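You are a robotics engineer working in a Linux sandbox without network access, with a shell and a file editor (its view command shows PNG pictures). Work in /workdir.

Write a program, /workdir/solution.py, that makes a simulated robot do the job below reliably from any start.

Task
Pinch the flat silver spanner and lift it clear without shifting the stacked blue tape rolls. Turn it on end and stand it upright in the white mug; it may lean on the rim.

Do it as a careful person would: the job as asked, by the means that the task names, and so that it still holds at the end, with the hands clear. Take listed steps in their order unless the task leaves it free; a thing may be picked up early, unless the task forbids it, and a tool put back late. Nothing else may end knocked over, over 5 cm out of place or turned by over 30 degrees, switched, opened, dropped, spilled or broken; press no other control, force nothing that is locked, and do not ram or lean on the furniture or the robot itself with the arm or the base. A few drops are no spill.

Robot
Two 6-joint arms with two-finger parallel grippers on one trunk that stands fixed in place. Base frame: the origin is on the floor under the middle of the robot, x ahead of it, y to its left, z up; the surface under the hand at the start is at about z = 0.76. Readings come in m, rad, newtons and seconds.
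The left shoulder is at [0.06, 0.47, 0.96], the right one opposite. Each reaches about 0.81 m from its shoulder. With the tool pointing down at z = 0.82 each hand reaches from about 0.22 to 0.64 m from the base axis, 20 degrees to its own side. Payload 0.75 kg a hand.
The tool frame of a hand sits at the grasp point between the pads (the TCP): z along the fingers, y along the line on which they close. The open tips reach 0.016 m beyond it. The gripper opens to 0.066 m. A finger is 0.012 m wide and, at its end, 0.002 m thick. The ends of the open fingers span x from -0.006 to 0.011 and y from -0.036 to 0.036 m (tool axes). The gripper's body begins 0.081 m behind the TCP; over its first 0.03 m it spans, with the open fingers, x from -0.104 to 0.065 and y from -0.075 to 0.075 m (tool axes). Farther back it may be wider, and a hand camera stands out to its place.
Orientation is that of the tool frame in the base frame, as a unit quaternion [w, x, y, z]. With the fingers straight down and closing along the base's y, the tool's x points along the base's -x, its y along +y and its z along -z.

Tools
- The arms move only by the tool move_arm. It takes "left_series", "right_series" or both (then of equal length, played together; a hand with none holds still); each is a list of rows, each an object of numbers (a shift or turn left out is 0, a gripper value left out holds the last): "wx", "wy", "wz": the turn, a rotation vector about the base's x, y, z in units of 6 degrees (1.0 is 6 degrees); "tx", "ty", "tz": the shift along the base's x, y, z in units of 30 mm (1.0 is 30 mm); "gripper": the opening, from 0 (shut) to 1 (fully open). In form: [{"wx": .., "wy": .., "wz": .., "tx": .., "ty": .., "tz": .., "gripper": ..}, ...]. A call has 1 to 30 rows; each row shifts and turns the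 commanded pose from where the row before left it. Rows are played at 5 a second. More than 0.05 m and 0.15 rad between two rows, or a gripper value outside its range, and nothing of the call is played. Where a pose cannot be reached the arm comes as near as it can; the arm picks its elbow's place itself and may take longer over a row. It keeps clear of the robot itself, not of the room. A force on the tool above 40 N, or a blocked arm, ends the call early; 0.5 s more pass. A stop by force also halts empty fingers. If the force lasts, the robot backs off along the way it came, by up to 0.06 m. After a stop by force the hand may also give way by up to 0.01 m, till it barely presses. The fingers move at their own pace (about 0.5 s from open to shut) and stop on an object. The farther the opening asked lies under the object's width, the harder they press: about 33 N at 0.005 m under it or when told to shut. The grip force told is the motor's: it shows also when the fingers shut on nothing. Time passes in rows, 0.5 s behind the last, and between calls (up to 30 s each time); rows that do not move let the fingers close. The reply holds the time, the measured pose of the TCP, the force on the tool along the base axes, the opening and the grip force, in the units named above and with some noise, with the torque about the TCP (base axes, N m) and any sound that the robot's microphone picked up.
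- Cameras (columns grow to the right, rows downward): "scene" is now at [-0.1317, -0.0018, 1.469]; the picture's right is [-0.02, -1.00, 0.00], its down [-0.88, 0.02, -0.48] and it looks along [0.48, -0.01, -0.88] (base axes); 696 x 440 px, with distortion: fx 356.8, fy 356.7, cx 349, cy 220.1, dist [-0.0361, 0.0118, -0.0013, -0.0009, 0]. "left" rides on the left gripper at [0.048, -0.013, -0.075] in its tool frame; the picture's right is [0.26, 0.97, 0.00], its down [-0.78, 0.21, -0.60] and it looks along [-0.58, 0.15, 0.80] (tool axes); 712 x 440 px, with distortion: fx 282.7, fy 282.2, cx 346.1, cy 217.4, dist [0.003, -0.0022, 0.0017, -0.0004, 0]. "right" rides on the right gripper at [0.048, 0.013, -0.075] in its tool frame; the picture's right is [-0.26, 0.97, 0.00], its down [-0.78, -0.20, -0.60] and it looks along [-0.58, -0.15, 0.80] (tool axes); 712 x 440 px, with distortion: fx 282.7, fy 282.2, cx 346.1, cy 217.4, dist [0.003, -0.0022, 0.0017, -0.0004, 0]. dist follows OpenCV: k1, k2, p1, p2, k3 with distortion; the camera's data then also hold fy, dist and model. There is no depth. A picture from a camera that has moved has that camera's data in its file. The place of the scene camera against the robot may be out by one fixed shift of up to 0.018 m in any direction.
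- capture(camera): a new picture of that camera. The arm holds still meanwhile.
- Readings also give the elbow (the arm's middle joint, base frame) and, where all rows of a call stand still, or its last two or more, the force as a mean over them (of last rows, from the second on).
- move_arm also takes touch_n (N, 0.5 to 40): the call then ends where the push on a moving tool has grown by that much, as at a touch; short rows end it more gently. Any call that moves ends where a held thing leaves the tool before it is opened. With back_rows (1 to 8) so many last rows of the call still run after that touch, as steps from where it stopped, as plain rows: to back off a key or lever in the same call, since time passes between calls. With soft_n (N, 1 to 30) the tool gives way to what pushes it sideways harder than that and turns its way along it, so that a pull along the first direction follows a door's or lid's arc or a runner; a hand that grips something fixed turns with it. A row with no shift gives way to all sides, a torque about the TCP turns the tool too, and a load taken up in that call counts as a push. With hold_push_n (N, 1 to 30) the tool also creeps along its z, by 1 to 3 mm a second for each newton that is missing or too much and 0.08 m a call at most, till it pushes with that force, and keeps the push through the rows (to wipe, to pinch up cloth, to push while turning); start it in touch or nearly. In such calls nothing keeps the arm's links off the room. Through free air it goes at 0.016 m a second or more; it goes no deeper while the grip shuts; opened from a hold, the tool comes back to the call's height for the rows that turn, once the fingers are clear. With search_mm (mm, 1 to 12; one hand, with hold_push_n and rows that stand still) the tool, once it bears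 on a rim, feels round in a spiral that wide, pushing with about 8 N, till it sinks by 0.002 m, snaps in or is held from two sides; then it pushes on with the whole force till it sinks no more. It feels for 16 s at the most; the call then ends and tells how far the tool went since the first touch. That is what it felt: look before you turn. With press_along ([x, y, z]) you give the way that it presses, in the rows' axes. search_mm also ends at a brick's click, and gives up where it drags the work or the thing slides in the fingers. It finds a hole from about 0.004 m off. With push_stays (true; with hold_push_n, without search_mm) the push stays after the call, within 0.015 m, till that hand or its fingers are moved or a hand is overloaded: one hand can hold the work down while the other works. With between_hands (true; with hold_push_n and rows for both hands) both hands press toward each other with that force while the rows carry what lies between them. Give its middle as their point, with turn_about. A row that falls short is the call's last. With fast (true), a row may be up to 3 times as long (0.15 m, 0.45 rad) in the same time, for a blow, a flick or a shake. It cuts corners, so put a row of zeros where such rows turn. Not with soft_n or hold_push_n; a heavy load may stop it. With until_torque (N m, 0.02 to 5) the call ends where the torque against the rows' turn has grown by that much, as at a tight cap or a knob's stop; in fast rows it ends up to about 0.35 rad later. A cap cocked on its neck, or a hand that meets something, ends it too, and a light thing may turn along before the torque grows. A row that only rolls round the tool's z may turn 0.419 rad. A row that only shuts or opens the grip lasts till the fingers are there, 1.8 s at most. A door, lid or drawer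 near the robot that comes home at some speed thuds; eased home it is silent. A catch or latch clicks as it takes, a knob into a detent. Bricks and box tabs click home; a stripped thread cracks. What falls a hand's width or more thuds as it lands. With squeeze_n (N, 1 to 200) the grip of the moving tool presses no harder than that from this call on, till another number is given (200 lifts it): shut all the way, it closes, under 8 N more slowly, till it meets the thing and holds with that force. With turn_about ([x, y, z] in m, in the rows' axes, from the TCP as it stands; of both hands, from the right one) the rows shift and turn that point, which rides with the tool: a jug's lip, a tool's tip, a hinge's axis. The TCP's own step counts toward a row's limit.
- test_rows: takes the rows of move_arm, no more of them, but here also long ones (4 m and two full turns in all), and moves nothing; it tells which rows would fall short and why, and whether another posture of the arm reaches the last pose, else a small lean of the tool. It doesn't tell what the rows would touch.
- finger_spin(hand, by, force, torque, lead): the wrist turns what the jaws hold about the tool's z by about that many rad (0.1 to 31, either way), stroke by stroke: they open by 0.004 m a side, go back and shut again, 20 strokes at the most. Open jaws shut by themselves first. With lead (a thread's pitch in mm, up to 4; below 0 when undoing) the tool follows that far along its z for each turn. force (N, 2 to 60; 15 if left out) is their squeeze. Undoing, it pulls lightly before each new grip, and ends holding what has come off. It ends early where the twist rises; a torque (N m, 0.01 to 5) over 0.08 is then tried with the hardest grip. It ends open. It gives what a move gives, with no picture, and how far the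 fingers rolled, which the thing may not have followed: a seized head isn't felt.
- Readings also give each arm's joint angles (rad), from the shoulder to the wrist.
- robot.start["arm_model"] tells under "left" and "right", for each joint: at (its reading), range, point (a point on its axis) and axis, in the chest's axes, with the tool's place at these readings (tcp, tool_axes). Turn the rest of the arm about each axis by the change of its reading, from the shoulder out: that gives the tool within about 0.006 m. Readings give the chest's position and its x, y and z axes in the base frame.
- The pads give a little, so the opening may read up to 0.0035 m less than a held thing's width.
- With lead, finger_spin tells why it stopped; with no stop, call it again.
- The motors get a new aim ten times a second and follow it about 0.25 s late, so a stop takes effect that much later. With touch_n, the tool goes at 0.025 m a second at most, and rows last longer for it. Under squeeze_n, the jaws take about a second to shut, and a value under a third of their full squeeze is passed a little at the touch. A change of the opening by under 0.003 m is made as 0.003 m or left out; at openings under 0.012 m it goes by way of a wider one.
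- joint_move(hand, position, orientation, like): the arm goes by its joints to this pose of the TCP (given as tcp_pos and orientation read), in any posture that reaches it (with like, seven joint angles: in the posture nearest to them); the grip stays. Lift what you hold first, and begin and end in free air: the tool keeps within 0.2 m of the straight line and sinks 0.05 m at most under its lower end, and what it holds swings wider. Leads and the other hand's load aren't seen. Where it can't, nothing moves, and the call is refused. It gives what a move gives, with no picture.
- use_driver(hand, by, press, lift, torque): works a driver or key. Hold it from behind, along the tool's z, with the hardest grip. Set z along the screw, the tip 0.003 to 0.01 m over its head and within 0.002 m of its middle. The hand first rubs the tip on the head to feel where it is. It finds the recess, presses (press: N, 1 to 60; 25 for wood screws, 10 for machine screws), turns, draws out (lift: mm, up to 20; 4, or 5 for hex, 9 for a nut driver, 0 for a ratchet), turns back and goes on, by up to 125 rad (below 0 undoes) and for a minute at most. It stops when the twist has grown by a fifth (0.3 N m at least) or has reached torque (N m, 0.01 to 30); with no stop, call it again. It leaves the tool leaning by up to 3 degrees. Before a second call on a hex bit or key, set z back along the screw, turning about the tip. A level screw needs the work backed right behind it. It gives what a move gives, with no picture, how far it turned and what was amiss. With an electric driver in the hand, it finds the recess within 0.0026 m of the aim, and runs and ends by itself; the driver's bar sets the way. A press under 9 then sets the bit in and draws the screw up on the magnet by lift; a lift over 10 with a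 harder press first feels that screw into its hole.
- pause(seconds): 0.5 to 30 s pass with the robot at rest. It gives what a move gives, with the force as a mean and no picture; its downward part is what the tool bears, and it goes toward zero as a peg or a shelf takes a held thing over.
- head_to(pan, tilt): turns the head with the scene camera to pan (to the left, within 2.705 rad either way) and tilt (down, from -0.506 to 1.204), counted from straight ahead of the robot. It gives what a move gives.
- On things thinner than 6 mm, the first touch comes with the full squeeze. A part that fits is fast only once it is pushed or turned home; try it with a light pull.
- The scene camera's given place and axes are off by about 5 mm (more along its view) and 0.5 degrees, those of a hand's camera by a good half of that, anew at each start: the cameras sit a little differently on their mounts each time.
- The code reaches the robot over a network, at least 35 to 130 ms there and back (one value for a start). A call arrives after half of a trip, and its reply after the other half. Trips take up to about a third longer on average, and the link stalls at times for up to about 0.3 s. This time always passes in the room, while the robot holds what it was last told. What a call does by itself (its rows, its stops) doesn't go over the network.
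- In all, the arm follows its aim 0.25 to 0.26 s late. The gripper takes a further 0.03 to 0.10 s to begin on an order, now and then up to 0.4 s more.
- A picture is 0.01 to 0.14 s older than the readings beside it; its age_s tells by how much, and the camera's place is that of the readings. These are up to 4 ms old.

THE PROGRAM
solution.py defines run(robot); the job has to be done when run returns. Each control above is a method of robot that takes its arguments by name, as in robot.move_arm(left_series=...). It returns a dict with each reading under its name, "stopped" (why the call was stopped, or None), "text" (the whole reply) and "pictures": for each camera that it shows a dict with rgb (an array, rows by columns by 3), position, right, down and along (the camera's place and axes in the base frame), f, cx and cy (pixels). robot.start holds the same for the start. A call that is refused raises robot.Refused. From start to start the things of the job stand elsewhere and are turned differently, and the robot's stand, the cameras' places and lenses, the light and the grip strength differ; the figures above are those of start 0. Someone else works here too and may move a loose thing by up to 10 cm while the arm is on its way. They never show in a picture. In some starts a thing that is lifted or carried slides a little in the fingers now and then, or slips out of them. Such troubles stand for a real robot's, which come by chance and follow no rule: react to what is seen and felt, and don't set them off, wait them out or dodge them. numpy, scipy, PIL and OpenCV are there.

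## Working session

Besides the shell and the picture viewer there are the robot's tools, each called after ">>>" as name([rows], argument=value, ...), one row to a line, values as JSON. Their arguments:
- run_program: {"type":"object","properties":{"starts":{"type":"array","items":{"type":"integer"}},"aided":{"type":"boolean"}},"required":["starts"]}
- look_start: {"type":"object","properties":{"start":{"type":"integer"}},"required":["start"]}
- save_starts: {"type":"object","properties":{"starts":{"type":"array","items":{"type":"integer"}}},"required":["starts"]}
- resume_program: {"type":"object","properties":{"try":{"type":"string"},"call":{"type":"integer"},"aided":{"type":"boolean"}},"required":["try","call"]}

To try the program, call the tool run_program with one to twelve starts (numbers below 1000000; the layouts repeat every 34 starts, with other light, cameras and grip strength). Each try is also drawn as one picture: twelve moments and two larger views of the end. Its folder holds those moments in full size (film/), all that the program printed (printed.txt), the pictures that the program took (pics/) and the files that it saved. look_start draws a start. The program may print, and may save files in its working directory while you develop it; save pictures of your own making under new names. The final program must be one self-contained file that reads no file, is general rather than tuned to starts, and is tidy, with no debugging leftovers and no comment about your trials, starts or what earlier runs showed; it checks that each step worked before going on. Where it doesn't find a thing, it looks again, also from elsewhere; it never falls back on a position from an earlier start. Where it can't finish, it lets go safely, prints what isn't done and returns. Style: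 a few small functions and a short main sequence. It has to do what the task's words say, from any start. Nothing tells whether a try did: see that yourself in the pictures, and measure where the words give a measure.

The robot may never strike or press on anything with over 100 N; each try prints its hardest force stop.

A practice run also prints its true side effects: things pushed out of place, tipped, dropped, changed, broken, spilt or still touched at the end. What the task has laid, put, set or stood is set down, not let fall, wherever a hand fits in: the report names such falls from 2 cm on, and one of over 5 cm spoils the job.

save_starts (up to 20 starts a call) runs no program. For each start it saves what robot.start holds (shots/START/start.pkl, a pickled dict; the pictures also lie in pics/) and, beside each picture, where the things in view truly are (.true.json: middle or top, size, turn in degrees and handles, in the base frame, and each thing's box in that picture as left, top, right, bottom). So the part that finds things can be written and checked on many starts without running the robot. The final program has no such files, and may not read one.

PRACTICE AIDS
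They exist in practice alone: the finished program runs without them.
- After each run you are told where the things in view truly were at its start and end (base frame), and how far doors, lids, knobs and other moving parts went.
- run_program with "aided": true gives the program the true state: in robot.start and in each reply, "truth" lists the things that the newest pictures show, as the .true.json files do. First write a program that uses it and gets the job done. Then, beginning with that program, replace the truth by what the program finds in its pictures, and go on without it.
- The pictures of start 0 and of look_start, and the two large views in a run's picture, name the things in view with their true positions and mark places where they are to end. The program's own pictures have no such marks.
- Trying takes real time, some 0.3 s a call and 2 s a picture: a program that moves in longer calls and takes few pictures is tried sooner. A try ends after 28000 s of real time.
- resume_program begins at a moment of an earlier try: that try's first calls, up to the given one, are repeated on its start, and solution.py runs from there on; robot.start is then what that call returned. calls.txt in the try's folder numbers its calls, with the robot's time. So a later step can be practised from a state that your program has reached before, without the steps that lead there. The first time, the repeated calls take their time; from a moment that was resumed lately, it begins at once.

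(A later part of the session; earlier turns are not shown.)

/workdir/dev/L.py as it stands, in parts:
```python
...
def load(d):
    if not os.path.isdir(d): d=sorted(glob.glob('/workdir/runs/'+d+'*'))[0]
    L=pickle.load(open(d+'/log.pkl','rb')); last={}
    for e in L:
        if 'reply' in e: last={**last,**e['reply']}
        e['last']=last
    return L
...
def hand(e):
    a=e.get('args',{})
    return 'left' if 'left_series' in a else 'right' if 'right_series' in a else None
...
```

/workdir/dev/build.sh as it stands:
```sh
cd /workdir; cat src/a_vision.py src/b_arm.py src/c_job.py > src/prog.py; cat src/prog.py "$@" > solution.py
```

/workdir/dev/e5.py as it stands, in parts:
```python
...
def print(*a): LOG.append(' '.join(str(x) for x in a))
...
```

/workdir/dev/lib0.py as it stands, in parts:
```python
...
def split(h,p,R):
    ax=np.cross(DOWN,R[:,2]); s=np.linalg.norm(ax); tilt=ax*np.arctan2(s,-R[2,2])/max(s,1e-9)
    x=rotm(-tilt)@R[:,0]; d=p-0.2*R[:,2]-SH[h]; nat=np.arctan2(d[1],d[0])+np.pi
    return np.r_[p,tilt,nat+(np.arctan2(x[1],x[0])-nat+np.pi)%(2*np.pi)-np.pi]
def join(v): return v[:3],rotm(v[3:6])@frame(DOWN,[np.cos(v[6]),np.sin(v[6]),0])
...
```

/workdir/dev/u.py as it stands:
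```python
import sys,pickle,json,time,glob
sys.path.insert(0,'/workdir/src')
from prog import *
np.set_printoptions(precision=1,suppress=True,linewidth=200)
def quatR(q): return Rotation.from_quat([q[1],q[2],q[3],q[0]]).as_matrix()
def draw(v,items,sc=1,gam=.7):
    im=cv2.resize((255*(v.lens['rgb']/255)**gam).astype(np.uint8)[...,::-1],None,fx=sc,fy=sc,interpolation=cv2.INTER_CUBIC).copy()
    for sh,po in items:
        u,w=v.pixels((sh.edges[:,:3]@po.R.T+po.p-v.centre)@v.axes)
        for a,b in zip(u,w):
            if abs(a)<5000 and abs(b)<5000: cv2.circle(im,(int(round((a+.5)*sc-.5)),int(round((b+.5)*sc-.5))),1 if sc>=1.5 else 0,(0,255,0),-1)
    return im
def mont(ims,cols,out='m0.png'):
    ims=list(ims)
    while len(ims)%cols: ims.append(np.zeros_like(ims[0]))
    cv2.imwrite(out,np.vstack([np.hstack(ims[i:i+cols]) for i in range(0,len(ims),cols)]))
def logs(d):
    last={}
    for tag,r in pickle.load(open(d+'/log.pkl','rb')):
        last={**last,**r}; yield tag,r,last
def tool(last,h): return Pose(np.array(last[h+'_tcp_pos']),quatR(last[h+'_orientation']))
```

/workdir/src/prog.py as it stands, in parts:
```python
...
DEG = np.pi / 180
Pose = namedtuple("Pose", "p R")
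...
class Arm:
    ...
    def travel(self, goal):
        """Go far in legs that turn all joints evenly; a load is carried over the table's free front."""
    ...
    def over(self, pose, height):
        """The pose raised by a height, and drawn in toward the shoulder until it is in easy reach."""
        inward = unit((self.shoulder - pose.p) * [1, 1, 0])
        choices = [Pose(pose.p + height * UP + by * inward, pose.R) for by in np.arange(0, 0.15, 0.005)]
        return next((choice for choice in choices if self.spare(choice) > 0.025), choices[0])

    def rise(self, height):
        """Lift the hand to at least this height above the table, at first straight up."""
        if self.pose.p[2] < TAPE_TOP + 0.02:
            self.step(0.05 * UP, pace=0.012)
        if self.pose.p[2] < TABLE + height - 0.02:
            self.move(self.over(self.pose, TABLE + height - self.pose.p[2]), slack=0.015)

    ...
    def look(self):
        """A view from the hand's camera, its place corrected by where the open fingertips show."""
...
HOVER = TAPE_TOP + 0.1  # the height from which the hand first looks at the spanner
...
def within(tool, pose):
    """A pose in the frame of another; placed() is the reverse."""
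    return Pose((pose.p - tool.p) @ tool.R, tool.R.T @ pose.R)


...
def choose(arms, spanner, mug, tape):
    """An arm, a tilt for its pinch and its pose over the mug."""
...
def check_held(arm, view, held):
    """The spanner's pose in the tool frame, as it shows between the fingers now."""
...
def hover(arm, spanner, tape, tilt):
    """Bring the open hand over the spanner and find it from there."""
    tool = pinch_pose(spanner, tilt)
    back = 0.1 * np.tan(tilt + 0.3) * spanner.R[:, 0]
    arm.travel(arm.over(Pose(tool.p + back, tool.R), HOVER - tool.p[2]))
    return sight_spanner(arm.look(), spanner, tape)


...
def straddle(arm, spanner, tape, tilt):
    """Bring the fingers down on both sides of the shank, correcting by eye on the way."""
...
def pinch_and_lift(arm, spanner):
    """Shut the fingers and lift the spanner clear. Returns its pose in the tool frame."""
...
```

>>> run_program(starts=[214,224])

```text
start 214: the program ran to its end; ended at 71 s after 59 calls; force stops 0; side effects: none; picture: runs/032_start214/film.png
truly, at the start (base frame, m): 14 mm spanner middle [0.38, 0.02, 0.812], turned -90.0 degrees; mug top [0.4, -0.2, 0.767], turned -90.0 degrees; masking tape middle [0.38, 0.02, 0.797], turned -90.0 degrees; masking tape middle [0.38, 0.02, 0.772], turned -90.0 degrees; mug middle [0.4, -0.218, 0.807], turned -90.0 degrees; test box switch middle [0.509, 0.0, 0.812], turned to -12.0 degrees (shut -12.0, open 12.0); black test button middle [0.54, 0.022, 0.812], slid to -0.0 (shut 0.0, open 0.002); red reset button middle [0.54, -0.017, 0.812], slid to -0.0 (shut 0.0, open 0.002); front test outlet middle [0.517, -0.067, 0.801], slid to -0.0 (shut 0.0, open 0.0); cross screwdriver middle [0.5, 0.22, 0.775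], turned -96.0 degrees; rear test outlet middle [0.571, -0.067, 0.801], slid to -0.0 (shut 0.0, open 0.0); steel washer middle [0.58, 0.12, 0.761], turned -33.0 degrees; power strip cord middle [0.568, -0.28, 0.772]; twist tie middle [0.578, -0.287, 0.776]; steel nut middle [0.6, 0.19, 0.764], turned -59.0 degrees; steel nut middle [0.625, 0.15, 0.764], turned -33.0 degrees
truly, at the end (base frame, m): 14 mm spanner middle [0.421, -0.187, 0.844], turned 22.0 degrees; mug top [0.4, -0.2, 0.767], turned -90.0 degrees; mug middle [0.4, -0.218, 0.807], turned -90.0 degrees; number 4 strip outlet middle [0.56, -0.468, 0.789], slid to -0.0 (shut 0.0, open 0.0); cross screwdriver middle [0.5, 0.22, 0.775], turned -96.0 degrees; power strip switch middle [0.584, -0.432, 0.8], turned to -12.0 degrees (shut -12.0, open 12.0); number 5 strip outlet middle [0.571, -0.539, 0.789], slid to -0.0 (shut 0.0, open 0.0); marker pen middle [0.58, 0.35, 0.769], turned -10.0 degrees; power strip cord middle [0.568, -0.28, 0.772]; twist tie middle [0.578, -0.287, 0.776]
truly, parts that move: test box switch turns from -12 (shut) to 12 (open) degrees: -12 at the start, -12 to -12 on the way, -12 at the end; black test button slides from 0 (shut) to 2 (open) mm: -0 at the start, -0 to -0 on the way, -0 at the end; red reset button slides from 0 (shut) to 2 (open) mm: -0 at the start, -0 to -0 on the way, -0 at the end; front test outlet slides from 0 (shut) to 0 (open) mm: -0 at the start, -0 to -0 on the way, -0 at the end; rear test outlet slides from 0 (shut) to 0 (open) mm: -0 at the start, -0 to -0 on the way, -0 at the end; power strip switch turns from -12 (shut) to 12 (open) degrees: -12 at the start, -12 to -12 on the way, -12 at the end; number 4 strip outlet slides from 0 (shut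) to 0 (open) mm: -0 at the start, -0 to -0 on the way, -0 at the end; number 5 strip outlet slides from 0 (shut) to 0 (open) mm: -0 at the start, -0 to -0 on the way, -0 at the end
Done: the spanner stands in the mug.

start 224: the program ran to its end; ended at 76 s after 58 calls; force stops 0; side effects: none; picture: runs/032_start224/film.png
truly, at the start (base frame, m): 14 mm spanner middle [0.48, 0.02, 0.812], turned -90.0 degrees; mug top [0.5, -0.2, 0.767], turned -90.0 degrees; mug middle [0.5, -0.218, 0.807], turned -90.0 degrees; masking tape middle [0.48, 0.02, 0.797], turned -90.0 degrees; masking tape middle [0.48, 0.02, 0.772], turned -90.0 degrees; power strip cord middle [0.668, -0.28, 0.772]; twist tie middle [0.678, -0.287, 0.776]; test box switch middle [0.609, 0.0, 0.812], turned to -12.0 degrees (shut -12.0, open 12.0); front test outlet middle [0.617, -0.067, 0.801], slid to -0.0 (shut 0.0, open 0.0); power strip switch middle [0.684, -0.432, 0.8], turned to -12.0 degrees (shut -12.0, open 12.0); number 4 strip outlet middle [0.66, -0.468, 0.789], slid to -0.0 (shut 0.0, open 0.0); black test button middle [0.64, 0.022, 0.812], slid to -0.0 (shut 0.0, open 0.002); red reset button middle [0.64, -0.017, 0.812], slid to -0.0 (shut 0.0, open 0.002); rear test outlet middle [0.671, -0.067, 0.801], slid to -0.0 (shut 0.0, open 0.0); power strip plug middle [0.714, -0.39, 0.776], turned 104.0 degrees; cross screwdriver middle [0.6, 0.22, 0.775], turned -96.0 degrees
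truly, at the end (base frame, m): 14 mm spanner middle [0.521, -0.186, 0.844], turned 26.0 degrees; mug top [0.5, -0.199, 0.767], turned -92.0 degrees; mug middle [0.499, -0.217, 0.807], turned -92.0 degrees
truly, parts that move: test box switch turns from -12 (shut) to 12 (open) degrees: -12 at the start, -12 to -12 on the way, -12 at the end; front test outlet slides from 0 (shut) to 0 (open) mm: -0 at the start, -0 to -0 on the way, -0 at the end; power strip switch turns from -12 (shut) to 12 (open) degrees: -12 at the start, -12 to -12 on the way, -12 at the end; number 4 strip outlet slides from 0 (shut) to 0 (open) mm: -0 at the start, -0 to -0 on the way, -0 at the end; black test button slides from 0 (shut) to 2 (open) mm: -0 at the start, -0 to -0 on the way, -0 at the end; red reset button slides from 0 (shut) to 2 (open) mm: -0 at the start, -0 to -0 on the way, -0 at the end; rear test outlet slides from 0 (shut) to 0 (open) mm: -0 at the start, -0 to -0 on the way, -0 at the end; number 1 strip outlet slides from 0 (shut) to 0 (open) mm: -0 at the start, -0 to -0 on the way, -0 at the end
Done: the spanner stands in the mug.
```

```bash
cd /workdir && cat > dev/e13.py <<'E'

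def _run(robot):
    st=robot.start
    print({k:st[k] for k in st if k.startswith('right') or k=='time'})
    r=robot.capture(camera='scene'); print([t for t in r.get('truth',[]) if 'spanner' in t['name']])
    robot.capture(camera='right')
E
sh dev/build.sh dev/hook.py dev/e13.py; cd dev; OMP_NUM_THREADS=1 python3 L.py 032_start214 24 56 | cut -c1-130
```

```text
24 25s straddle/grip r 3 [385 -49 910] w27.0 F [-12 -15  -2] 
25 27s move/step r 7 [382  11 871] w27.0 F [-14 -19   0] 
27   fit TAPE q0.94 [379  23 812] tool [ 2.6  3.2 60.1] axis 
28   fit SPANNER q0.96 [379  25 814] tool [ 0.9  3.6 58.5] axis [ 97   0 -24]
29 29s move/step r 3 [382  18 846] w27.0 F [4 4 6] 
31   fit TAPE q0.87 [379  23 812] tool [ 3.7  2.9 34.9] axis 
32   fit SPANNER q0.95 [379  24 814] tool [ 2.1  3.4 33.2] axis [ 97   0 -25]
33 30s move/step r 1 [376  14 837] w27.0 F [4 4 2] 
35   fit TAPE q0.77 [379  23 812] tool [-2.9 -2.9 26.7] axis 
36   fit SPANNER q1.00 [379  24 814] tool [-4.8 -2.  25.1] axis [ 97   0 -24]
37 31s move/step r 1 [378  14 832] w27.0 F [3 3 5] 
39   fit TAPE q0.73 [380  23 811] tool [-3.  -1.3 22.5] axis 
40   fit SPANNER q0.96 [379  24 813] tool [-4.9 -0.4 20.9] axis [ 97   0 -24]
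41 32s move/step r 1 [378  14 828] w27.0 F [4 3 6] 
43   fit TAPE q0.70 [380  23 812] tool [-4.4 -1.  17.7] axis 
44   fit SPANNER q0.98 [379  24 814] tool [-6.3 -0.2 16.1] axis [ 97   0 -24]
45 33s feel_down/step r 1 [377  14 822] w27.0 F [4 6 4] 
46 34s feel_down/step r 1 [378  15 821] w27.0 F [3 3 5] 
47 35s feel_down/step r 1 [377  14 818] w27.0 F [2 4 7] 
48 36s feel_down/step r 1 [377  14 814] w27.0 F [1 2 5] 
49 36s feel_down/step r 1 [377  14 811] w27.0 F [-2  0  5] 
51   fit TAPE q0.58 [380  22 811] tool [-8.9 -1.9  1.4] axis 
52   fit SPANNER q1.01 [379  24 813] tool [-11.2  -1.1  -0.1] axis [ 97  -1 -24]
53 38s pinch_and_lift/grip r 3 [377  14 810] w10.8 F [-4 -5  6] 
54 40s pinch_and_lift/step r 5 [374   9 834] w10.8 F [  0   0 -10] 
56   fit SPANNER q0.60 [375  20 838] tool [-11.9  -0.1  -1.6] axis [ 97   0 -24]
```

>>> resume_program(try="031_start214", call=31, aided=true)

```text
start 214: the program ran to its end; ended at 37 s after 2 calls; force stops 0; side effects: spare spanner is still touched; picture: runs/033_start214/film.png
truly, at the start (base frame, m): 14 mm spanner middle [0.38, 0.02, 0.812], turned -90.0 degrees; mug top [0.4, -0.2, 0.767], turned -90.0 degrees; masking tape middle [0.38, 0.02, 0.797], turned -90.0 degrees; masking tape middle [0.38, 0.02, 0.772], turned -90.0 degrees; mug middle [0.4, -0.218, 0.807], turned -90.0 degrees; test box switch middle [0.509, 0.0, 0.812], turned to -12.0 degrees (shut -12.0, open 12.0); black test button middle [0.54, 0.022, 0.812], slid to -0.0 (shut 0.0, open 0.002); red reset button middle [0.54, -0.017, 0.812], slid to -0.0 (shut 0.0, open 0.002); front test outlet middle [0.517, -0.067, 0.801], slid to -0.0 (shut 0.0, open 0.0); cross screwdriver middle [0.5, 0.22, 0.775], turned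 -96.0 degrees; rear test outlet middle [0.571, -0.067, 0.801], slid to -0.0 (shut 0.0, open 0.0); steel washer middle [0.58, 0.12, 0.761], turned -33.0 degrees; power strip cord middle [0.568, -0.28, 0.772]; twist tie middle [0.578, -0.287, 0.776]; steel nut middle [0.6, 0.19, 0.764], turned -59.0 degrees; steel nut middle [0.625, 0.15, 0.764], turned -33.0 degrees
truly, at the end (base frame, m): 14 mm spanner middle [0.379, 0.02, 0.812], turned -90.0 degrees; mug top [0.4, -0.2, 0.767], turned -90.0 degrees; masking tape middle [0.38, 0.02, 0.797], turned -90.0 degrees; masking tape middle [0.38, 0.02, 0.772], turned -90.0 degrees; test box switch middle [0.509, 0.0, 0.812], turned to -12.0 degrees (shut -12.0, open 12.0); front test outlet middle [0.517, -0.067, 0.801], slid to -0.0 (shut 0.0, open 0.0); black test button middle [0.54, 0.022, 0.812], slid to -0.0 (shut 0.0, open 0.002); red reset button middle [0.54, -0.017, 0.812], slid to -0.0 (shut 0.0, open 0.002); rear test outlet middle [0.571, -0.067, 0.801], slid to -0.0 (shut 0.0, open 0.0); mug middle [0.4, -0.218, 0.807], turned -90.0 degrees; steel washer middle [0.58, 0.12, 0.761], turned -33.0 degrees; cross screwdriver middle [0.5, 0.22, 0.775], turned -96.0 degrees; steel nut middle [0.625, 0.15, 0.764], turned -33.0 degrees; steel nut middle [0.6, 0.19, 0.764], turned -59.0 degrees; steel washer middle [0.635, 0.22, 0.761], turned -81.0 degrees; power strip cord middle [0.568, -0.28, 0.772]
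truly, parts that move: test box switch turns from -12 (shut) to 12 (open) degrees: -12 at the start, -12 to -12 on the way, -12 at the end; black test button slides from 0 (shut) to 2 (open) mm: -0 at the start, -0 to -0 on the way, -0 at the end; red reset button slides from 0 (shut) to 2 (open) mm: -0 at the start, -0 to -0 on the way, -0 at the end; front test outlet slides from 0 (shut) to 0 (open) mm: -0 at the start, -0 to -0 on the way, -0 at the end; rear test outlet slides from 0 (shut) to 0 (open) mm: -0 at the start, -0 to -0 on the way, -0 at the end; power strip switch turns from -12 (shut) to 12 (open) degrees: -12 at the start, -12 to -12 on the way, -12 at the end; number 4 strip outlet slides from 0 (shut) to 0 (open) mm: -0 at the start, -0 to -0 on the way, -0 at the end; number 5 strip outlet slides from 0 (shut) to 0 (open) mm: -0 at the start, -0 to -0 on the way, -0 at the end
{'time': 37.3, 'right_tcp_pos': [0.3766, 0.0138, 0.8076], 'right_orientation': [0.086, -0.672, 0.729, 0.092], 'right_wrist_force': [-2.7, -6.0, 4.4], 'right_mean force': [-2.32, -3.09, 4.87], 'right_wrist_torque': [-0.02, 0.1, -0.05], 'right_grip_width': 0.0101, 'right_grasp_force': 33.4, 'right_joint angles': [0.941, 0.829, 0.0, 1.147, 0.176, 0.969, -0.634], 'right_elbow': [0.214, -0.2591, 1.1192], "right joints allow a turn about the tool's z of": [3.665, -2.269]}
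[{'name': '14 mm spanner', 'centre': [0.379, 0.02, 0.812], 'size': [0.184, 0.032, 0.01], 'yaw': -90.0, 'tilt': 2, 'foot_top_z': [0.807, 0.818], 'handles': [[0.378, 0.019, 0.812]]}]
```

>>> resume_program(try="031_start214", call=32, aided=true)

```text
start 214: the program ran to its end; ended at 39 s after 2 calls; force stops 0; side effects: spare spanner is still touched; picture: runs/034_start214/film.png
truly, at the start (base frame, m): 14 mm spanner middle [0.38, 0.02, 0.812], turned -90.0 degrees; mug top [0.4, -0.2, 0.767], turned -90.0 degrees; masking tape middle [0.38, 0.02, 0.797], turned -90.0 degrees; masking tape middle [0.38, 0.02, 0.772], turned -90.0 degrees; mug middle [0.4, -0.218, 0.807], turned -90.0 degrees; test box switch middle [0.509, 0.0, 0.812], turned to -12.0 degrees (shut -12.0, open 12.0); black test button middle [0.54, 0.022, 0.812], slid to -0.0 (shut 0.0, open 0.002); red reset button middle [0.54, -0.017, 0.812], slid to -0.0 (shut 0.0, open 0.002); front test outlet middle [0.517, -0.067, 0.801], slid to -0.0 (shut 0.0, open 0.0); cross screwdriver middle [0.5, 0.22, 0.775], turned -96.0 degrees; rear test outlet middle [0.571, -0.067, 0.801], slid to -0.0 (shut 0.0, open 0.0); steel washer middle [0.58, 0.12, 0.761], turned -33.0 degrees; power strip cord middle [0.568, -0.28, 0.772]; twist tie middle [0.578, -0.287, 0.776]; steel nut middle [0.6, 0.19, 0.764], turned -59.0 degrees; steel nut middle [0.625, 0.15, 0.764], turned -33.0 degrees
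truly, at the end (base frame, m): 14 mm spanner middle [0.375, 0.015, 0.837], turned -90.0 degrees; masking tape middle [0.38, 0.02, 0.797], turned -90.0 degrees; masking tape middle [0.38, 0.02, 0.772], turned -90.0 degrees; test box switch middle [0.509, 0.0, 0.812], turned to -12.0 degrees (shut -12.0, open 12.0); front test outlet middle [0.517, -0.067, 0.801], slid to -0.0 (shut 0.0, open 0.0); black test button middle [0.54, 0.022, 0.812], slid to -0.0 (shut 0.0, open 0.002); mug middle [0.4, -0.218, 0.807], turned -90.0 degrees; cross screwdriver middle [0.5, 0.22, 0.775], turned -96.0 degrees; steel washer middle [0.635, 0.22, 0.761], turned -81.0 degrees; power strip cord middle [0.568, -0.28, 0.772]; marker pen middle [0.58, 0.35, 0.769], turned -10.0 degrees; lid middle [0.8, 0.06, 0.837], turned -90.0 degrees; frosted glass jar middle [0.8, 0.06, 0.797], turned -90.0 degrees; flashlight middle [0.71, 0.3, 0.782], turned -78.0 degrees
truly, parts that move: test box switch turns from -12 (shut) to 12 (open) degrees: -12 at the start, -12 to -12 on the way, -12 at the end; black test button slides from 0 (shut) to 2 (open) mm: -0 at the start, -0 to -0 on the way, -0 at the end; red reset button slides from 0 (shut) to 2 (open) mm: -0 at the start, -0 to -0 on the way, -0 at the end; front test outlet slides from 0 (shut) to 0 (open) mm: -0 at the start, -0 to -0 on the way, -0 at the end; rear test outlet slides from 0 (shut) to 0 (open) mm: -0 at the start, -0 to -0 on the way, -0 at the end
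{'time': 38.8, 'right_tcp_pos': [0.3725, 0.0087, 0.8323], 'right_orientation': [0.06, -0.674, 0.731, 0.088], 'right_wrist_force': [-0.8, -0.8, -9.4], 'right_wrist_torque': [0.36, -0.21, -0.08], 'right_grip_width': 0.0101, 'right_grasp_force': 33.3, 'right_joint angles': [0.941, 0.803, 0.0, 1.101, 0.168, 1.091, -0.614], 'right_elbow': [0.2112, -0.2619, 1.1262], "right joints allow a turn about the tool's z of": [3.665, -2.443]}
[{'name': '14 mm spanner', 'centre': [0.375, 0.015, 0.837], 'size': [0.184, 0.032, 0.01], 'yaw': -90.0, 'tilt': 4, 'foot_top_z': [0.829, 0.845], 'handles': [[0.374, 0.014, 0.837]]}]
```

```bash
cd /workdir/dev && cat > q14.py <<'E'
from L import *
rows=[]
for d in sorted(glob.glob('/workdir/runs/0[123]*')):
    if not os.path.exists(d+'/log.pkl') or int(d.split('/')[-1][:3]) not in (17,18,19,20,21,22,23,24,29,30,32): continue
    L=load(d); h='left'; last=None
    for i,e in enumerate(L):
        h=hand(e) or h
        if e['kind']=='fit' and e['shape']=='SPANNER': last=e
        if e['kind']=='move_arm' and 'pinch_and_lift/grip' in e['who']:
            w=within(tool(last['last'],h),Pose(*last['pose'])); ws=[]
            for x in L[i:]:
                if x['kind']=='move_arm':
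                    if x['reply'][h+'_grip_width']>.016: break
                    ws.append(x['reply'][h+'_grip_width']*1e3)
            print(d[-12:],h[0],'pos',(w.p*1e3).round().astype(int),'tilt %.0f roll %.1f yaw %.1f'%(-np.arcsin(w.R[2,0])/DEG,np.arcsin(w.R[1,2])/DEG,np.arcsin(w.R[1,0])/DEG),'F%.0f'%e['reply'][h+'_grasp_force'],'w %.1f %.1f %.1f'%(ws[0],ws[min(1,len(ws)-1)],ws[-1]))
E
OMP_NUM_THREADS=1 python3 q14.py | sort -k1,1 | awk '!s[$1]++' | tail -60
```

```text
/020_start25 l pos [-12   2   0] tilt 5 roll 0.1 yaw 0.2 F32 w 11.0 12.4 12.2
/020_start41 l pos [-10   0  -1] tilt 5 roll -0.2 yaw 0.1 F33 w 10.9 10.9 9.2
/020_start42 l pos [-12   0  -3] tilt 5 roll -0.2 yaw 0.2 F33 w 10.6 10.6 9.2
/020_start43 l pos [-12  -1  -1] tilt 5 roll -0.2 yaw 0.3 F28 w 10.7 10.7 10.4
/020_start44 r pos [-11   0  -5] tilt 5 roll -0.1 yaw -0.3 F33 w 10.6 10.6 10.6
/020_start45 l pos [-15   1  -3] tilt 5 roll 0.1 yaw -0.5 F32 w 10.8 10.8 10.8
/021_start42 l pos [-12   1   1] tilt 14 roll 0.4 yaw 0.0 F33 w 10.8 10.8 10.8
/022_start41 l pos [-12   1   0] tilt 13 roll -0.2 yaw 0.3 F33 w 10.8 10.8 10.6
/022_start47 l pos [-14   1  -1] tilt 5 roll -0.6 yaw -0.3 F33 w 10.9 10.9 10.9
/022_start54 r pos [-10   1   3] tilt 28 roll -0.2 yaw -0.6 F26 w 11.5 11.5 11.4
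/022_start55 r pos [-9 -1  7] tilt 35 roll 0.2 yaw -0.6 F25 w 12.0 12.0 11.8
/022_start63 r pos [-9  0  6] tilt 36 roll 0.1 yaw -0.2 F33 w 11.2 11.2 10.9
/022_start65 l pos [-10  -1   0] tilt 5 roll -0.3 yaw 0.6 F22 w 10.6 10.6 10.6
/022_start70 l pos [-15   3   1] tilt 14 roll -0.2 yaw -0.4 F33 w 10.9 10.9 10.5
/022_start74 l pos [-12   0   0] tilt 14 roll 0.2 yaw -0.1 F33 w 10.7 10.7 10.7
/023_start41 l pos [-11   1   2] tilt 14 roll -0.4 yaw 0.1 F33 w 10.9 10.9 10.6
/023_start65 l pos [-8 -2 -1] tilt 4 roll 0.6 yaw 0.2 F22 w 11.0 11.0 11.0
/023_start66 l pos [-11   1   2] tilt 14 roll -0.2 yaw 0.1 F34 w 10.9 10.9 10.9
/023_start80 l pos [-10   1   0] tilt 14 roll 0.0 yaw 0.2 F28 w 10.7 10.7 10.7
/023_start81 l pos [-13   1   0] tilt 5 roll 0.3 yaw -0.4 F33 w 10.9 10.9 10.9
/024_start75 r pos [-10   2   0] tilt 20 roll -0.5 yaw -0.5 F33 w 10.7 10.7 10.4
/024_start81 l pos [-15  -1  -3] tilt 5 roll -0.1 yaw -0.6 F33 w 10.6 10.6 10.6
/024_start88 r pos [-6 -4  4] tilt 36 roll 0.3 yaw -0.1 F20 w 11.8 11.8 11.8
/024_start89 r pos [-9 -2  4] tilt 36 roll -0.3 yaw -0.2 F29 w 11.4 11.0 11.0
/024_start99 l pos [-9 -2 -4] tilt 5 roll 0.4 yaw -0.1 F24 w 12.4 12.4 12.4
029_start102 l pos [-12  -2   0] tilt 14 roll -0.4 yaw 0.0 F33 w 10.8 10.8 10.8
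029_start104 l pos [-11  -1   1] tilt 14 roll -0.2 yaw 0.3 F29 w 10.6 10.6 10.6
029_start109 l pos [-12   0   1] tilt 14 roll -0.1 yaw 0.1 F33 w 10.6 10.6 10.6
029_start112 r pos [-14  -2   1] tilt 13 roll 0.5 yaw 0.5 F29 w 10.9 10.9 10.9
029_start115 l pos [-13  -1  -2] tilt 5 roll 0.2 yaw -0.1 F20 w 11.0 11.0 11.0
029_start122 r pos [-8 -2  4] tilt 36 roll -0.0 yaw -0.3 F23 w 11.8 11.5 11.5
029_start123 l pos [-11   0  -1] tilt 5 roll 0.1 yaw -0.1 F33 w 10.8 10.8 10.8
029_start128 l pos [-11  -2   0] tilt 14 roll -0.2 yaw -0.4 F30 w 10.6 10.6 10.6
029_start130 l pos [-12   1  -2] tilt 14 roll 0.2 yaw 0.0 F25 w 10.2 10.2 10.2
029_start131 r pos [-10  -2   5] tilt 35 roll 0.4 yaw -0.4 F30 w 11.4 11.4 12.5
030_start115 l pos [-10   1  -3] tilt 5 roll 0.8 yaw 0.2 F20 w 10.8 10.8 10.8
030_start122 r pos [-7 -1  6] tilt 36 roll 0.3 yaw -0.6 F23 w 12.6 12.2 12.2
030_start123 l pos [-11   0  -1] tilt 14 roll -0.0 yaw 0.2 F34 w 10.5 10.5 10.5
030_start128 l pos [-10   0   1] tilt 14 roll -0.4 yaw -0.3 F30 w 10.6 10.6 10.6
032_start214 r pos [-11  -1   0] tilt 14 roll -0.4 yaw -0.4 F33 w 10.8 10.8 9.7
032_start224 r pos [-9 -1  4] tilt 36 roll 0.2 yaw -0.3 F33 w 11.3 11.3 11.2
```

```bash
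cd /workdir/dev && OMP_NUM_THREADS=1 python3 L.py 032_start214 53 80 | cut -c1-120; cat V.py | head -30; cat > q15.py <<'E'
from L import *
for d in sorted(glob.glob('/workdir/runs/0[123]*')):
    if not os.path.exists(d+'/log.pkl') or int(d.split('/')[-1][:3]) not in (19,20,21,22,23,24,29,30,32): continue
    L=load(d); h='left'; ws=[]; F=0
    for i,e in enumerate(L):
        h=hand(e) or h
        if e['kind']=='move_arm':
            w=e['reply'][h+'_grip_width']*1e3
            if w<16: ws.append(w); F=max(F,e['reply'][h+'_grasp_force'])
            elif ws:
                if max(ws)-min(ws)>.55: print(d[-12:],h[0],'F%.0f'%F,' '.join('%.1f'%x for k,x in enumerate(ws) if k==0 or x!=ws[k-1]),len(ws))
                ws=[]; F=0
E
OMP_NUM_THREADS=1 python3 q15.py
```

```text
53 38s pinch_and_lift/grip r 3 [377  14 810] w10.8 F [-4 -5  6] 
54 40s pinch_and_lift/step r 5 [374   9 834] w10.8 F [  0   0 -10] 
56   fit SPANNER q0.60 [375  20 838] tool [-11.9  -0.1  -1.6] axis [ 97   0 -24]
57 42s move/step r 6 [377  13 940] w10.8 F [-1 -1 -9] 
58 44s move/step r 6 [348 -73 964] w10.4 F [ 9 16  0] 
59 46s move/step r 7 [ 368 -146  990] w9.7 F [ 6 16 -2] 
60 48s move/step r 8 [ 430 -182 1002] w9.7 F [ 9 14 -3] 
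62   fit SPANNER q0.48 [ 420 -185 1002] tool [-5.2  1.2 -9.1] axis [ 97   0 -26]
63   fit MUG q0.84 [ 398 -187  863] tool [-136.2    2.7   43.9] axis 
64 50s move/step r 7 [ 408 -187  939] w9.7 F [3 2 6] 
65 51s move/step r 2 [ 408 -186  922] w9.7 F [-2 -4  4] 
67   fit SPANNER q0.47 [ 397 -189  927] tool [ -1.3   1.3 -11.3] axis [ 97   0 -26]
68 53s move/step r 5 [ 408 -182  869] w9.7 F [-1 -1  5] 
70   fit SPANNER q0.51 [ 397 -184  874] tool [ -1.1   1.2 -12. ] axis [ 97   0 -26]
71 54s feel_down/step r 1 [ 407 -182  866] w9.7 F [-2 -1  6] 
72 55s feel_down/step r 1 [ 407 -182  862] w9.7 F [-2 -1  5] 
73 56s feel_down/step r 1 [ 407 -182  860] w9.7 F [-2 -2  7] 
74 56s feel_down/step r 1 [ 408 -181  860] w9.7 F [-4 -3 10] 
75 57s feel_down/step r 1 [ 409 -180  861] w9.7 F [-3 -3 13] 
76 58s stand_in_mug/step r 1 [ 408 -181  861] w9.7 F [-4  0  3] 
77 59s stand_in_mug/grip r 3 [ 408 -182  861] w26.6 F [-1  0  1] 
78 61s move/step r 4 [ 407 -187  876] w26.6 F [  0   2 -10] 
79 62s move/step r 2 [ 407 -183  889] w26.6 F [ 2  0 -8] 
80 63s stand_in_mug/step r 5 [ 351 -184  971] w65.9 F [ 7 12 -5] 
"""python3 V.py cols scale crop RUN:i,j,k RUN:...   draws fits / pictures; crop = x0,y0,x1,y1 or -"""
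from L import *
import prog
cols=int(sys.argv[1]); sc=float(sys.argv[2]); crop=None if sys.argv[3]=='-' else [int(int(c)*sc) for c in sys.argv[3].split(',')]
ims=[]
for a in sys.argv[4:]:
    d,idx=a.split(':'); L=load(d)
    for i in idx.split(','):
        raw=i.endswith('r'); e=L[int(i.rstrip('r'))]
        if e['kind']=='fit':
            v=View(e['pic']); v.centre=e['centre']; im=draw(v,[] if raw else [(getattr(prog,e['shape']),Pose(*e['pose']))],sc)
        else: im=draw(View(list(e['reply']['pictures'].values())[-1]),[],sc)
        im=im[:,:int(696*sc)]
        if crop: im=im[crop[1]:crop[3],crop[0]:crop[2]].copy()
        cv2.putText(im,'%s %s %s'%(d[-7:],i,'q%.2f'%e['q'] if 'q' in e else ''),(4,14),0,.5,(0,255,255),1); ims.append(im)
mont(ims,cols,'/workdir/m0.png')
/019_start19 l F33 10.4 9.8 18
/019_start24 l F24 11.0 10.7 10.1 18
/019_start31 l F32 10.2 8.8 16
/020_start25 l F33 11.0 12.4 12.2 21
/020_start41 l F33 10.3 9.7 9.9 9.7 23
/020_start41 l F33 10.6 9.6 9.2 23
/020_start41 l F34 10.9 10.6 10.0 9.3 9.2 26
/020_start41 l F34 10.5 9.7 9.5 8.9 7.9 7.0 26
/020_start42 l F34 10.6 9.9 9.2 14
029_start131 r F30 11.4 12.5 16
032_start214 r F34 10.8 10.4 9.7 15
```

```bash
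cd /workdir/dev && OMP_NUM_THREADS=1 python3 L.py 020_start41 260 330 | grep -v "move/step\|feel_down" | cut -c1-120 | head -30
```

```text
263   fit TAPE q0.62 [385  52 808] tool [-12.2   2.4  30.2] axis 
264   fit SPANNER q0.93 [386  46 810] tool [-6.7  1.  27.7] axis [100   0  -9]
267   fit TAPE q0.55 [385  52 808] tool [-15.3   1.5  19.4] axis 
268   fit SPANNER q0.93 [386  46 810] tool [-9.5  0.1 16.8] axis [100   0  -9]
278   fit TAPE q0.45 [386  49 808] tool [-17.1   0.9   2.1] axis 
279   fit SPANNER q0.85 [387  44 809] tool [-12.2  -0.4  -0.3] axis [100   1  -7]
280 308s pinch_and_lift/grip l 3 [385  33 806] w10.5 F [-8 11  6] 
281 310s pinch_and_lift/step l 5 [381  39 829] w10.5 F [-1  2 -9] 
283   fit SPANNER q0.39 [381  54 833] tool [-15.5   0.8  -1.1] axis [100   0  -8]
284 312s rise/step l 5 [383  35 878] w10.5 F [ -2   1 -10] 
285 313s rise/step l 4 [384  33 949] w10.5 F [-6 10 -9] 
286 320s turn_over_mug/travel l 30 [466 -71 975] w9.7 F [  5 -11   2] 
287 324s turn_over_mug/travel l 16 [ 430 -164  980] w9.5 F [ 11 -32  -5] 
290   fit SPANNER q0.23 [ 403 -155 1004] tool [ -3.2   1.1 -22.1] axis [95  0 30]
291 332s clear_hand/travel l 30 [437 -10 927] w7.9 F [ 17 -30   1] 
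292 335s clear_hand/travel l 15 [384  35 924] w7.0 F [ 14 -18  -2] 
310 351s clear_hand/grip l 3 [391  27 800] w29.7 F [-1  5 11] 
311 353s rise/step l 5 [384  36 814] w29.8 F [ 0  2 -9] 
312 356s rise/step l 10 [ 381   37 1015] w30.0 F [-8 12 -3] 
313 359s park/travel l 16 [ 261  399 1063] w66.0 F [ 8 -4  7] 
315   fit MUG q1.09 [ 405 -145  855] tool [-152.3 -542.2  206.2] axis 
316   fit TAPE q0.62 [381  29 810] tool [-129.2 -368.1  251. ] axis 
317 363s lookouts/travel l 14 [ 259   84 1078] w66.0 F [ -7  16 -10] 
319   fit FINGERS q0.90 [ 258   85 1076] tool [1.  0.9 2.7] axis 
320 366s park/travel l 13 [ 263  396 1062] w66.0 F [ 9 -5  6] 
321   fit MUG q0.48 [530  54 855] tool [-271.9 -339.6  205.4] axis 
322   fit TAPE q0.57 [373  69 810] tool [-115.3 -325.2  252.3] axis 
323 370s lookouts/travel r 14 [ 260  -80 1080] w66.0 F [ -8 -17 -11] 
325   fit FINGERS q0.96 [ 256  -81 1084] tool [ 3.3 -1.1 -3.7] axis 
326 374s park/travel r 14 [ 263 -395 1060] w66.0 F [10  5  6] 
```

```bash
cd /workdir/dev && OMP_NUM_THREADS=1 python3 V.py 3 1 150,0,560,440 032_start214:56r,62r,70r 020_start41:283r,290r 029_start112:$(OMP_NUM_THREADS=1 python3 L.py 029_start112 | grep "fit SPANNER" | tail -5 | head -1 | cut -d' ' -f1)r
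```

```text
(no output)
```

View /workdir/m0.png

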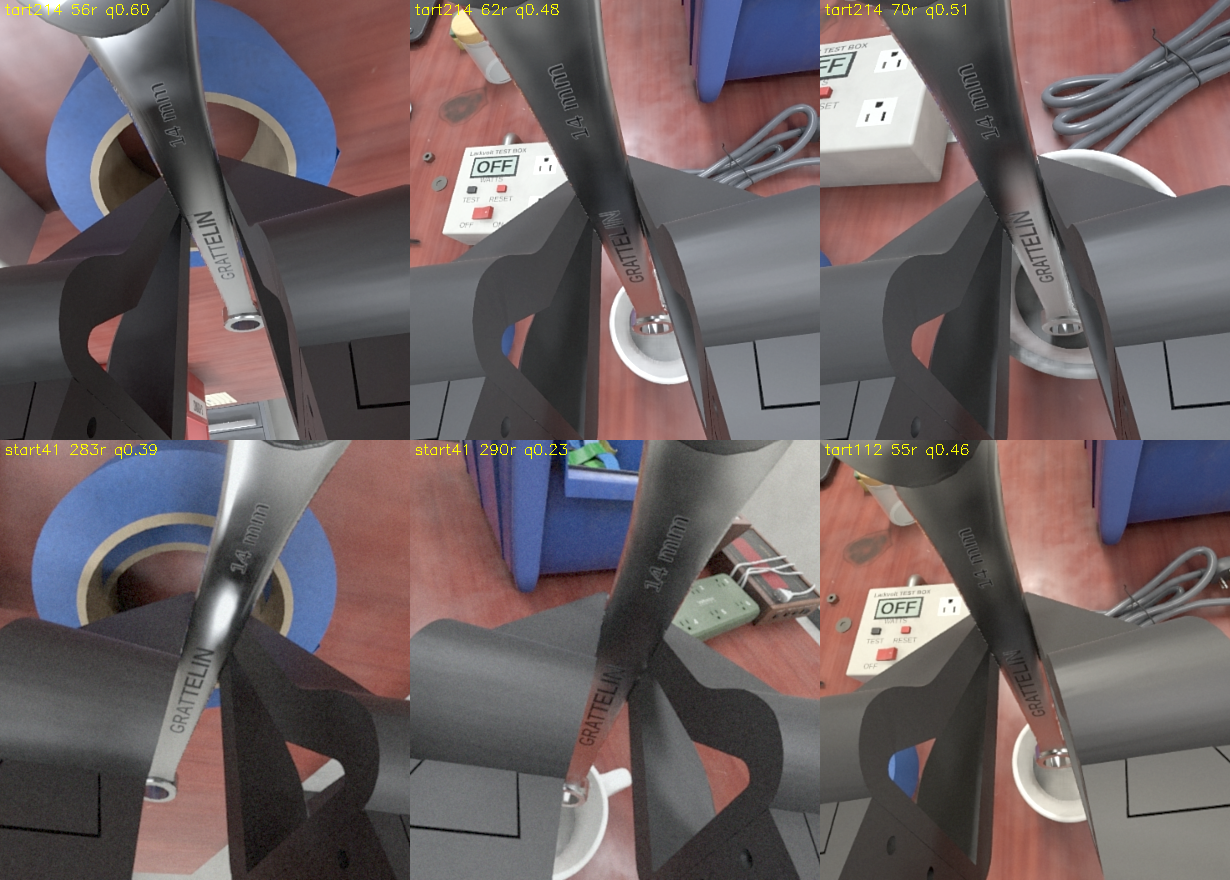

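```bash
cd /workdir && cat > dev/e14.py <<'E'

# experiment: repeated pinch, carry and put-back with several squeezes
TRIES=12; _N=[0]; _SQ=[200,15,200,15,200,15,200,15,200,15,200,15]
def _before(rig,control,a,who):
    if control=='move_arm' and 'pinch_and_lift/grip' in who: a['squeeze_n']=_SQ[_N[0]]
_DEV['before']=_before
def move_spanner(rig,spanner,mug,tape):
    arm,tilt,entry=choose(rig.arms,spanner,mug,tape)
    spanner,tape=hover(arm,spanner,tape,tilt)
    spanner=straddle(arm,spanner,tape,tilt); ws=[]
    try:
        held=pinch_and_lift(arm,spanner); ws.append(arm.width); F=rig.readings[arm.name+'_grasp_force']
        arm.rise(.18); arm.travel(arm.over(entry,.015)); ws.append(arm.width)
        now=check_held(arm,arm.look(),held)
        arm.travel(arm.over(arm.picked_at,HOVER-arm.picked_at.p[2])); ws.append(arm.width)
        end=check_held(arm,arm.look(),now)
        print(_SQ[_N[0]],'F%.0f'%F,(np.array(ws)*1e3).round(1),*[((x.p-held.p)[::2]*1e3).round().astype(int) for x in (now,end)],'%.0f'%((np.arcsin(end.R[2,0])-np.arcsin(held.R[2,0]))/DEG))
    finally: _N[0]+=1
E
sh dev/build.sh dev/hook.py dev/e14.py
```

```text
(no output)
```

>>> run_program(starts=[214,41,42])

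```text
start 214: the program ran to its end; ended at 602 s after 497 calls; force stops 0; side effects: masking tape was pushed out of place; picture: runs/035_start214/film.png
truly, at the start (base frame, m): 14 mm spanner middle [0.38, 0.02, 0.812], turned -90.0 degrees; mug top [0.4, -0.2, 0.767], turned -90.0 degrees; masking tape middle [0.38, 0.02, 0.797], turned -90.0 degrees; masking tape middle [0.38, 0.02, 0.772], turned -90.0 degrees; mug middle [0.4, -0.218, 0.807], turned -90.0 degrees; test box switch middle [0.509, 0.0, 0.812], turned to -12.0 degrees (shut -12.0, open 12.0); black test button middle [0.54, 0.022, 0.812], slid to -0.0 (shut 0.0, open 0.002); red reset button middle [0.54, -0.017, 0.812], slid to -0.0 (shut 0.0, open 0.002); front test outlet middle [0.517, -0.067, 0.801], slid to -0.0 (shut 0.0, open 0.0); cross screwdriver middle [0.5, 0.22, 0.775], turned -96.0 degrees; rear test outlet middle [0.571, -0.067, 0.801], slid to -0.0 (shut 0.0, open 0.0); steel washer middle [0.58, 0.12, 0.761], turned -33.0 degrees; power strip cord middle [0.568, -0.28, 0.772]; twist tie middle [0.578, -0.287, 0.776]; steel nut middle [0.6, 0.19, 0.764], turned -59.0 degrees; steel nut middle [0.625, 0.15, 0.764], turned -33.0 degrees
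truly, at the end (base frame, m): 14 mm spanner middle [0.422, -0.194, 0.844], turned 12.0 degrees; mug top [0.399, -0.2, 0.767], turned -91.0 degrees; mug middle [0.399, -0.218, 0.807], turned -91.0 degrees; number 4 strip outlet middle [0.56, -0.468, 0.789], slid to -0.0 (shut 0.0, open 0.0); cross screwdriver middle [0.5, 0.22, 0.775], turned -96.0 degrees; power strip switch middle [0.584, -0.432, 0.8], turned to -12.0 degrees (shut -12.0, open 12.0); number 5 strip outlet middle [0.571, -0.539, 0.789], slid to -0.0 (shut 0.0, open 0.0); power strip cord middle [0.568, -0.28, 0.772]; marker pen middle [0.58, 0.35, 0.769], turned -10.0 degrees; twist tie middle [0.578, -0.287, 0.776]
truly, parts that move: test box switch turns from -12 (shut) to 12 (open) degrees: -12 at the start, -12 to -12 on the way, -12 at the end; black test button slides from 0 (shut) to 2 (open) mm: -0 at the start, -0 to -0 on the way, -0 at the end; red reset button slides from 0 (shut) to 2 (open) mm: -0 at the start, -0 to -0 on the way, -0 at the end; front test outlet slides from 0 (shut) to 0 (open) mm: -0 at the start, -0 to -0 on the way, -0 at the end; rear test outlet slides from 0 (shut) to 0 (open) mm: -0 at the start, -0 to -0 on the way, -0 at the end; power strip switch turns from -12 (shut) to 12 (open) degrees: -12 at the start, -12 to -12 on the way, -12 at the end; number 4 strip outlet slides from 0 (shut) to 0 (open) mm: -0 at the start, -0 to -0 on the way, -0 at the end; number 5 strip outlet slides from 0 (shut) to 0 (open) mm: -0 at the start, -0 to -0 on the way, -0 at the end
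200 F33 [10.8 10.4 10.1] [2 1] [ 4 -4] -0
15 F15 [10.4 10.4 10.4] [0 0] [ 0 -2] -1
200 F33 [10.8 10.8 10.4] [ 2 -2] [ 1 -2] -1
15 F14 [11.2 11.2 11.2] [ 1 -2] [-1 -1] -1
200 F34 [11.2 11.2 10.8] [0 1] [ 1 -1] -5
15 F17 [10.4 10.4 10.4] [ 4 -4] [ 4 -5] -1
200 F34 [10.8 12.2 12.2] [5 5] [7 2] 13
15 F15 [13.  12.6 12.6] [2 1] [ 0 -2] -1
200 F33 [11.2 11.2 11.2] [ 4 -3] [ 2 -4] -1
Setback: the right arm was stopped: stopped in row 7 (right hand): the held thing left the tool; the commanded pose is now the measured one.
Done: the spanner stands in the mug.

start 41: the program ran to its end; ended at 792 s after 633 calls; force stops 0; side effects: none; picture: runs/035_start41/film.png
truly, at the start (base frame, m): 14 mm spanner middle [0.38, 0.07, 0.812], turned -90.0 degrees; mug top [0.4, -0.15, 0.767], turned -90.0 degrees; masking tape middle [0.38, 0.07, 0.797], turned -90.0 degrees; masking tape middle [0.38, 0.07, 0.772], turned -90.0 degrees; test box switch middle [0.509, 0.05, 0.812], turned to -12.0 degrees (shut -12.0, open 12.0); mug middle [0.4, -0.168, 0.807], turned -90.0 degrees; black test button middle [0.54, 0.072, 0.812], slid to -0.0 (shut 0.0, open 0.002); red reset button middle [0.54, 0.033, 0.812], slid to -0.0 (shut 0.0, open 0.002); front test outlet middle [0.517, -0.017, 0.801], slid to -0.0 (shut 0.0, open 0.0); rear test outlet middle [0.571, -0.017, 0.801], slid to -0.0 (shut 0.0, open 0.0); cross screwdriver middle [0.5, 0.27, 0.775], turned -96.0 degrees; steel washer middle [0.58, 0.17, 0.761], turned -33.0 degrees; power strip cord middle [0.568, -0.23, 0.772]; twist tie middle [0.578, -0.237, 0.776]; power strip switch middle [0.584, -0.382, 0.8], turned to -12.0 degrees (shut -12.0, open 12.0); number 4 strip outlet middle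 [0.56, -0.418, 0.789], slid to -0.0 (shut 0.0, open 0.0)
truly, at the end (base frame, m): 14 mm spanner middle [0.36, 0.039, 0.812], turned -89.0 degrees; mug top [0.4, -0.15, 0.767], turned -90.0 degrees; mug middle [0.4, -0.168, 0.807], turned -90.0 degrees; cross screwdriver middle [0.5, 0.27, 0.775], turned -96.0 degrees; number 4 strip outlet middle [0.56, -0.418, 0.789], slid to -0.0 (shut 0.0, open 0.0); power strip switch middle [0.584, -0.382, 0.8], turned to -12.0 degrees (shut -12.0, open 12.0); number 5 strip outlet middle [0.571, -0.489, 0.789], slid to -0.0 (shut 0.0, open 0.0); marker pen middle [0.58, 0.4, 0.769], turned -10.0 degrees
truly, parts that move: test box switch turns from -12 (shut) to 12 (open) degrees: -12 at the start, -12 to -12 on the way, -12 at the end; black test button slides from 0 (shut) to 2 (open) mm: -0 at the start, -0 to -0 on the way, -0 at the end; red reset button slides from 0 (shut) to 2 (open) mm: -0 at the start, -0 to -0 on the way, -0 at the end; front test outlet slides from 0 (shut) to 0 (open) mm: -0 at the start, -0 to -0 on the way, -0 at the end; rear test outlet slides from 0 (shut) to 0 (open) mm: -0 at the start, -0 to -0 on the way, -0 at the end; power strip switch turns from -12 (shut) to 12 (open) degrees: -12 at the start, -12 to -12 on the way, -12 at the end; number 4 strip outlet slides from 0 (shut) to 0 (open) mm: -0 at the start, -0 to -0 on the way, -0 at the end; number 1 strip outlet slides from 0 (shut) to 0 (open) mm: -0 at the start, -0 to -0 on the way, -0 at the end
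200 F33 [10.6 10.3 10.2] [ 4 -3] [ 4 -2] -7
15 F13 [11.2 11.5 10.9] [ 3 -2] [ 7 -2] 13
200 F32 [10.9 10.9 10.9] [1 0] [ 1 -1] -1
15 F13 [10.9 12.7 12.7] [5 1] [ 8 -2] 7
200 F1 [13.  12.3 12.3] [-1 -1] [ 4 -5] 2
15 F14 [10.9 10.8 10.8] [1 0] [ 3 -3] 1
200 F33 [10.9 10.9 10.6] [ 0 -1] [ 1 -1] -4
15 F17 [10.3 10.3  9.5] [2 0] [-1 -6] -1
200 F33 [12.3 12.2 12.2] [-1  3] [0 0] -4
15 F13 [11.4 10.9 10.9] [-1  2] [-1 -1] -4
200 F33 [11.1 10.6 10.6] [3 0] [ 2 -2] -4
15 F13 [11.4 11.1 10.9] [-2 -3] [-3 -1] -4
Not done: the spanner is not seen standing in the mug.

start 42: the program ran to its end; ended at 806 s after 601 calls; force stops 0; side effects: none; picture: runs/035_start42/film.png
truly, at the start (base frame, m): 14 mm spanner middle [0.38, 0.12, 0.812], turned -90.0 degrees; mug top [0.4, -0.1, 0.767], turned -90.0 degrees; masking tape middle [0.38, 0.12, 0.797], turned -90.0 degrees; masking tape middle [0.38, 0.12, 0.772], turned -90.0 degrees; mug middle [0.4, -0.118, 0.807], turned -90.0 degrees; test box switch middle [0.509, 0.1, 0.812], turned to -12.0 degrees (shut -12.0, open 12.0); black test button middle [0.54, 0.122, 0.812], slid to -0.0 (shut 0.0, open 0.002); red reset button middle [0.54, 0.083, 0.812], slid to -0.0 (shut 0.0, open 0.002); front test outlet middle [0.517, 0.033, 0.801], slid to -0.0 (shut 0.0, open 0.0); rear test outlet middle [0.571, 0.033, 0.801], slid to -0.0 (shut 0.0, open 0.0); cross screwdriver middle [0.5, 0.32, 0.775], turned -96.0 degrees; power strip cord middle [0.568, -0.18, 0.772]; steel washer middle [0.58, 0.22, 0.761], turned -33.0 degrees; twist tie middle [0.578, -0.187, 0.776]; steel nut middle [0.6, 0.29, 0.764], turned -59.0 degrees; power strip switch middle [0.584, -0.332, 0.8], turned to -12.0 degrees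 (shut -12.0, open 12.0)
truly, at the end (base frame, m): 14 mm spanner middle [0.313, 0.082, 0.764], turned 134.0 degrees; mug top [0.4, -0.1, 0.767], turned -90.0 degrees; cross screwdriver middle [0.5, 0.32, 0.775], turned -96.0 degrees; number 4 strip outlet middle [0.56, -0.368, 0.789], slid to -0.0 (shut 0.0, open 0.0); masking tape middle [0.395, 0.112, 0.797], turned -84.0 degrees; number 5 strip outlet middle [0.571, -0.439, 0.789], slid to -0.0 (shut 0.0, open 0.0); mug middle [0.4, -0.118, 0.807], turned -90.0 degrees; power strip switch middle [0.584, -0.332, 0.8], turned to -12.0 degrees (shut -12.0, open 12.0); masking tape middle [0.382, 0.118, 0.772], turned -89.0 degrees; marker pen middle [0.58, 0.45, 0.769], turned -10.0 degrees; number 6 strip outlet middle [0.581, -0.51, 0.789], slid to -0.0 (shut 0.0, open 0.0); power strip middle [0.599, -0.432, 0.779], turned -82.0 degrees
truly, parts that move: test box switch turns from -12 (shut) to 12 (open) degrees: -12 at the start, -12 to -12 on the way, -12 at the end; black test button slides from 0 (shut) to 2 (open) mm: -0 at the start, -0 to -0 on the way, -0 at the end; red reset button slides from 0 (shut) to 2 (open) mm: -0 at the start, -0 to -0 on the way, -0 at the end; front test outlet slides from 0 (shut) to 0 (open) mm: -0 at the start, -0 to -0 on the way, -0 at the end; rear test outlet slides from 0 (shut) to 0 (open) mm: -0 at the start, -0 to -0 on the way, -0 at the end; power strip switch turns from -12 (shut) to 12 (open) degrees: -12 at the start, -12 to -12 on the way, -12 at the end; number 4 strip outlet slides from 0 (shut) to 0 (open) mm: -0 at the start, -0 to -0 on the way, -0 at the end; number 5 strip outlet slides from 0 (shut) to 0 (open) mm: -0 at the start, -0 to -0 on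 the way, -0 at the end
200 F33 [10.8 12.3 12.3] [1 5] [2 5] 11
15 F15 [11.2 11.  11. ] [ 3 -4] [ 2 -3] 2
200 F33 [13.6 13.6 13.9] [ 4 -3] [5 8] -1
15 F13 [12.1 11.9 11.9] [ 1 -3] [ 2 -2] -0
200 F33 [9.9 7.9 6.6] [  4 -13] [  9 -21] 3
15 F16 [10.8 10.8 10.8] [ 5 -4] [10 -5] -0
200 F33 [13.9 13.9 13.9] [1 1] [0 4] 3
Setback: the left arm was stopped: stopped in row 5 (left hand): the held thing left the tool; the commanded pose is now the measured one.
Setback: the left arm was stopped: stopped in row 7 (left hand): the held thing left the tool; the commanded pose is now the measured one.
Setback: the left arm was stopped: stopped in row 5 (left hand): the held thing left the tool; the commanded pose is now the measured one.
Setback: the spanner is not where it was seen.
200 F33 [13.9 13.9 13.9] [-4 -5] [ 3 -2] 0
Not done: the spanner is not seen standing in the mug.
```

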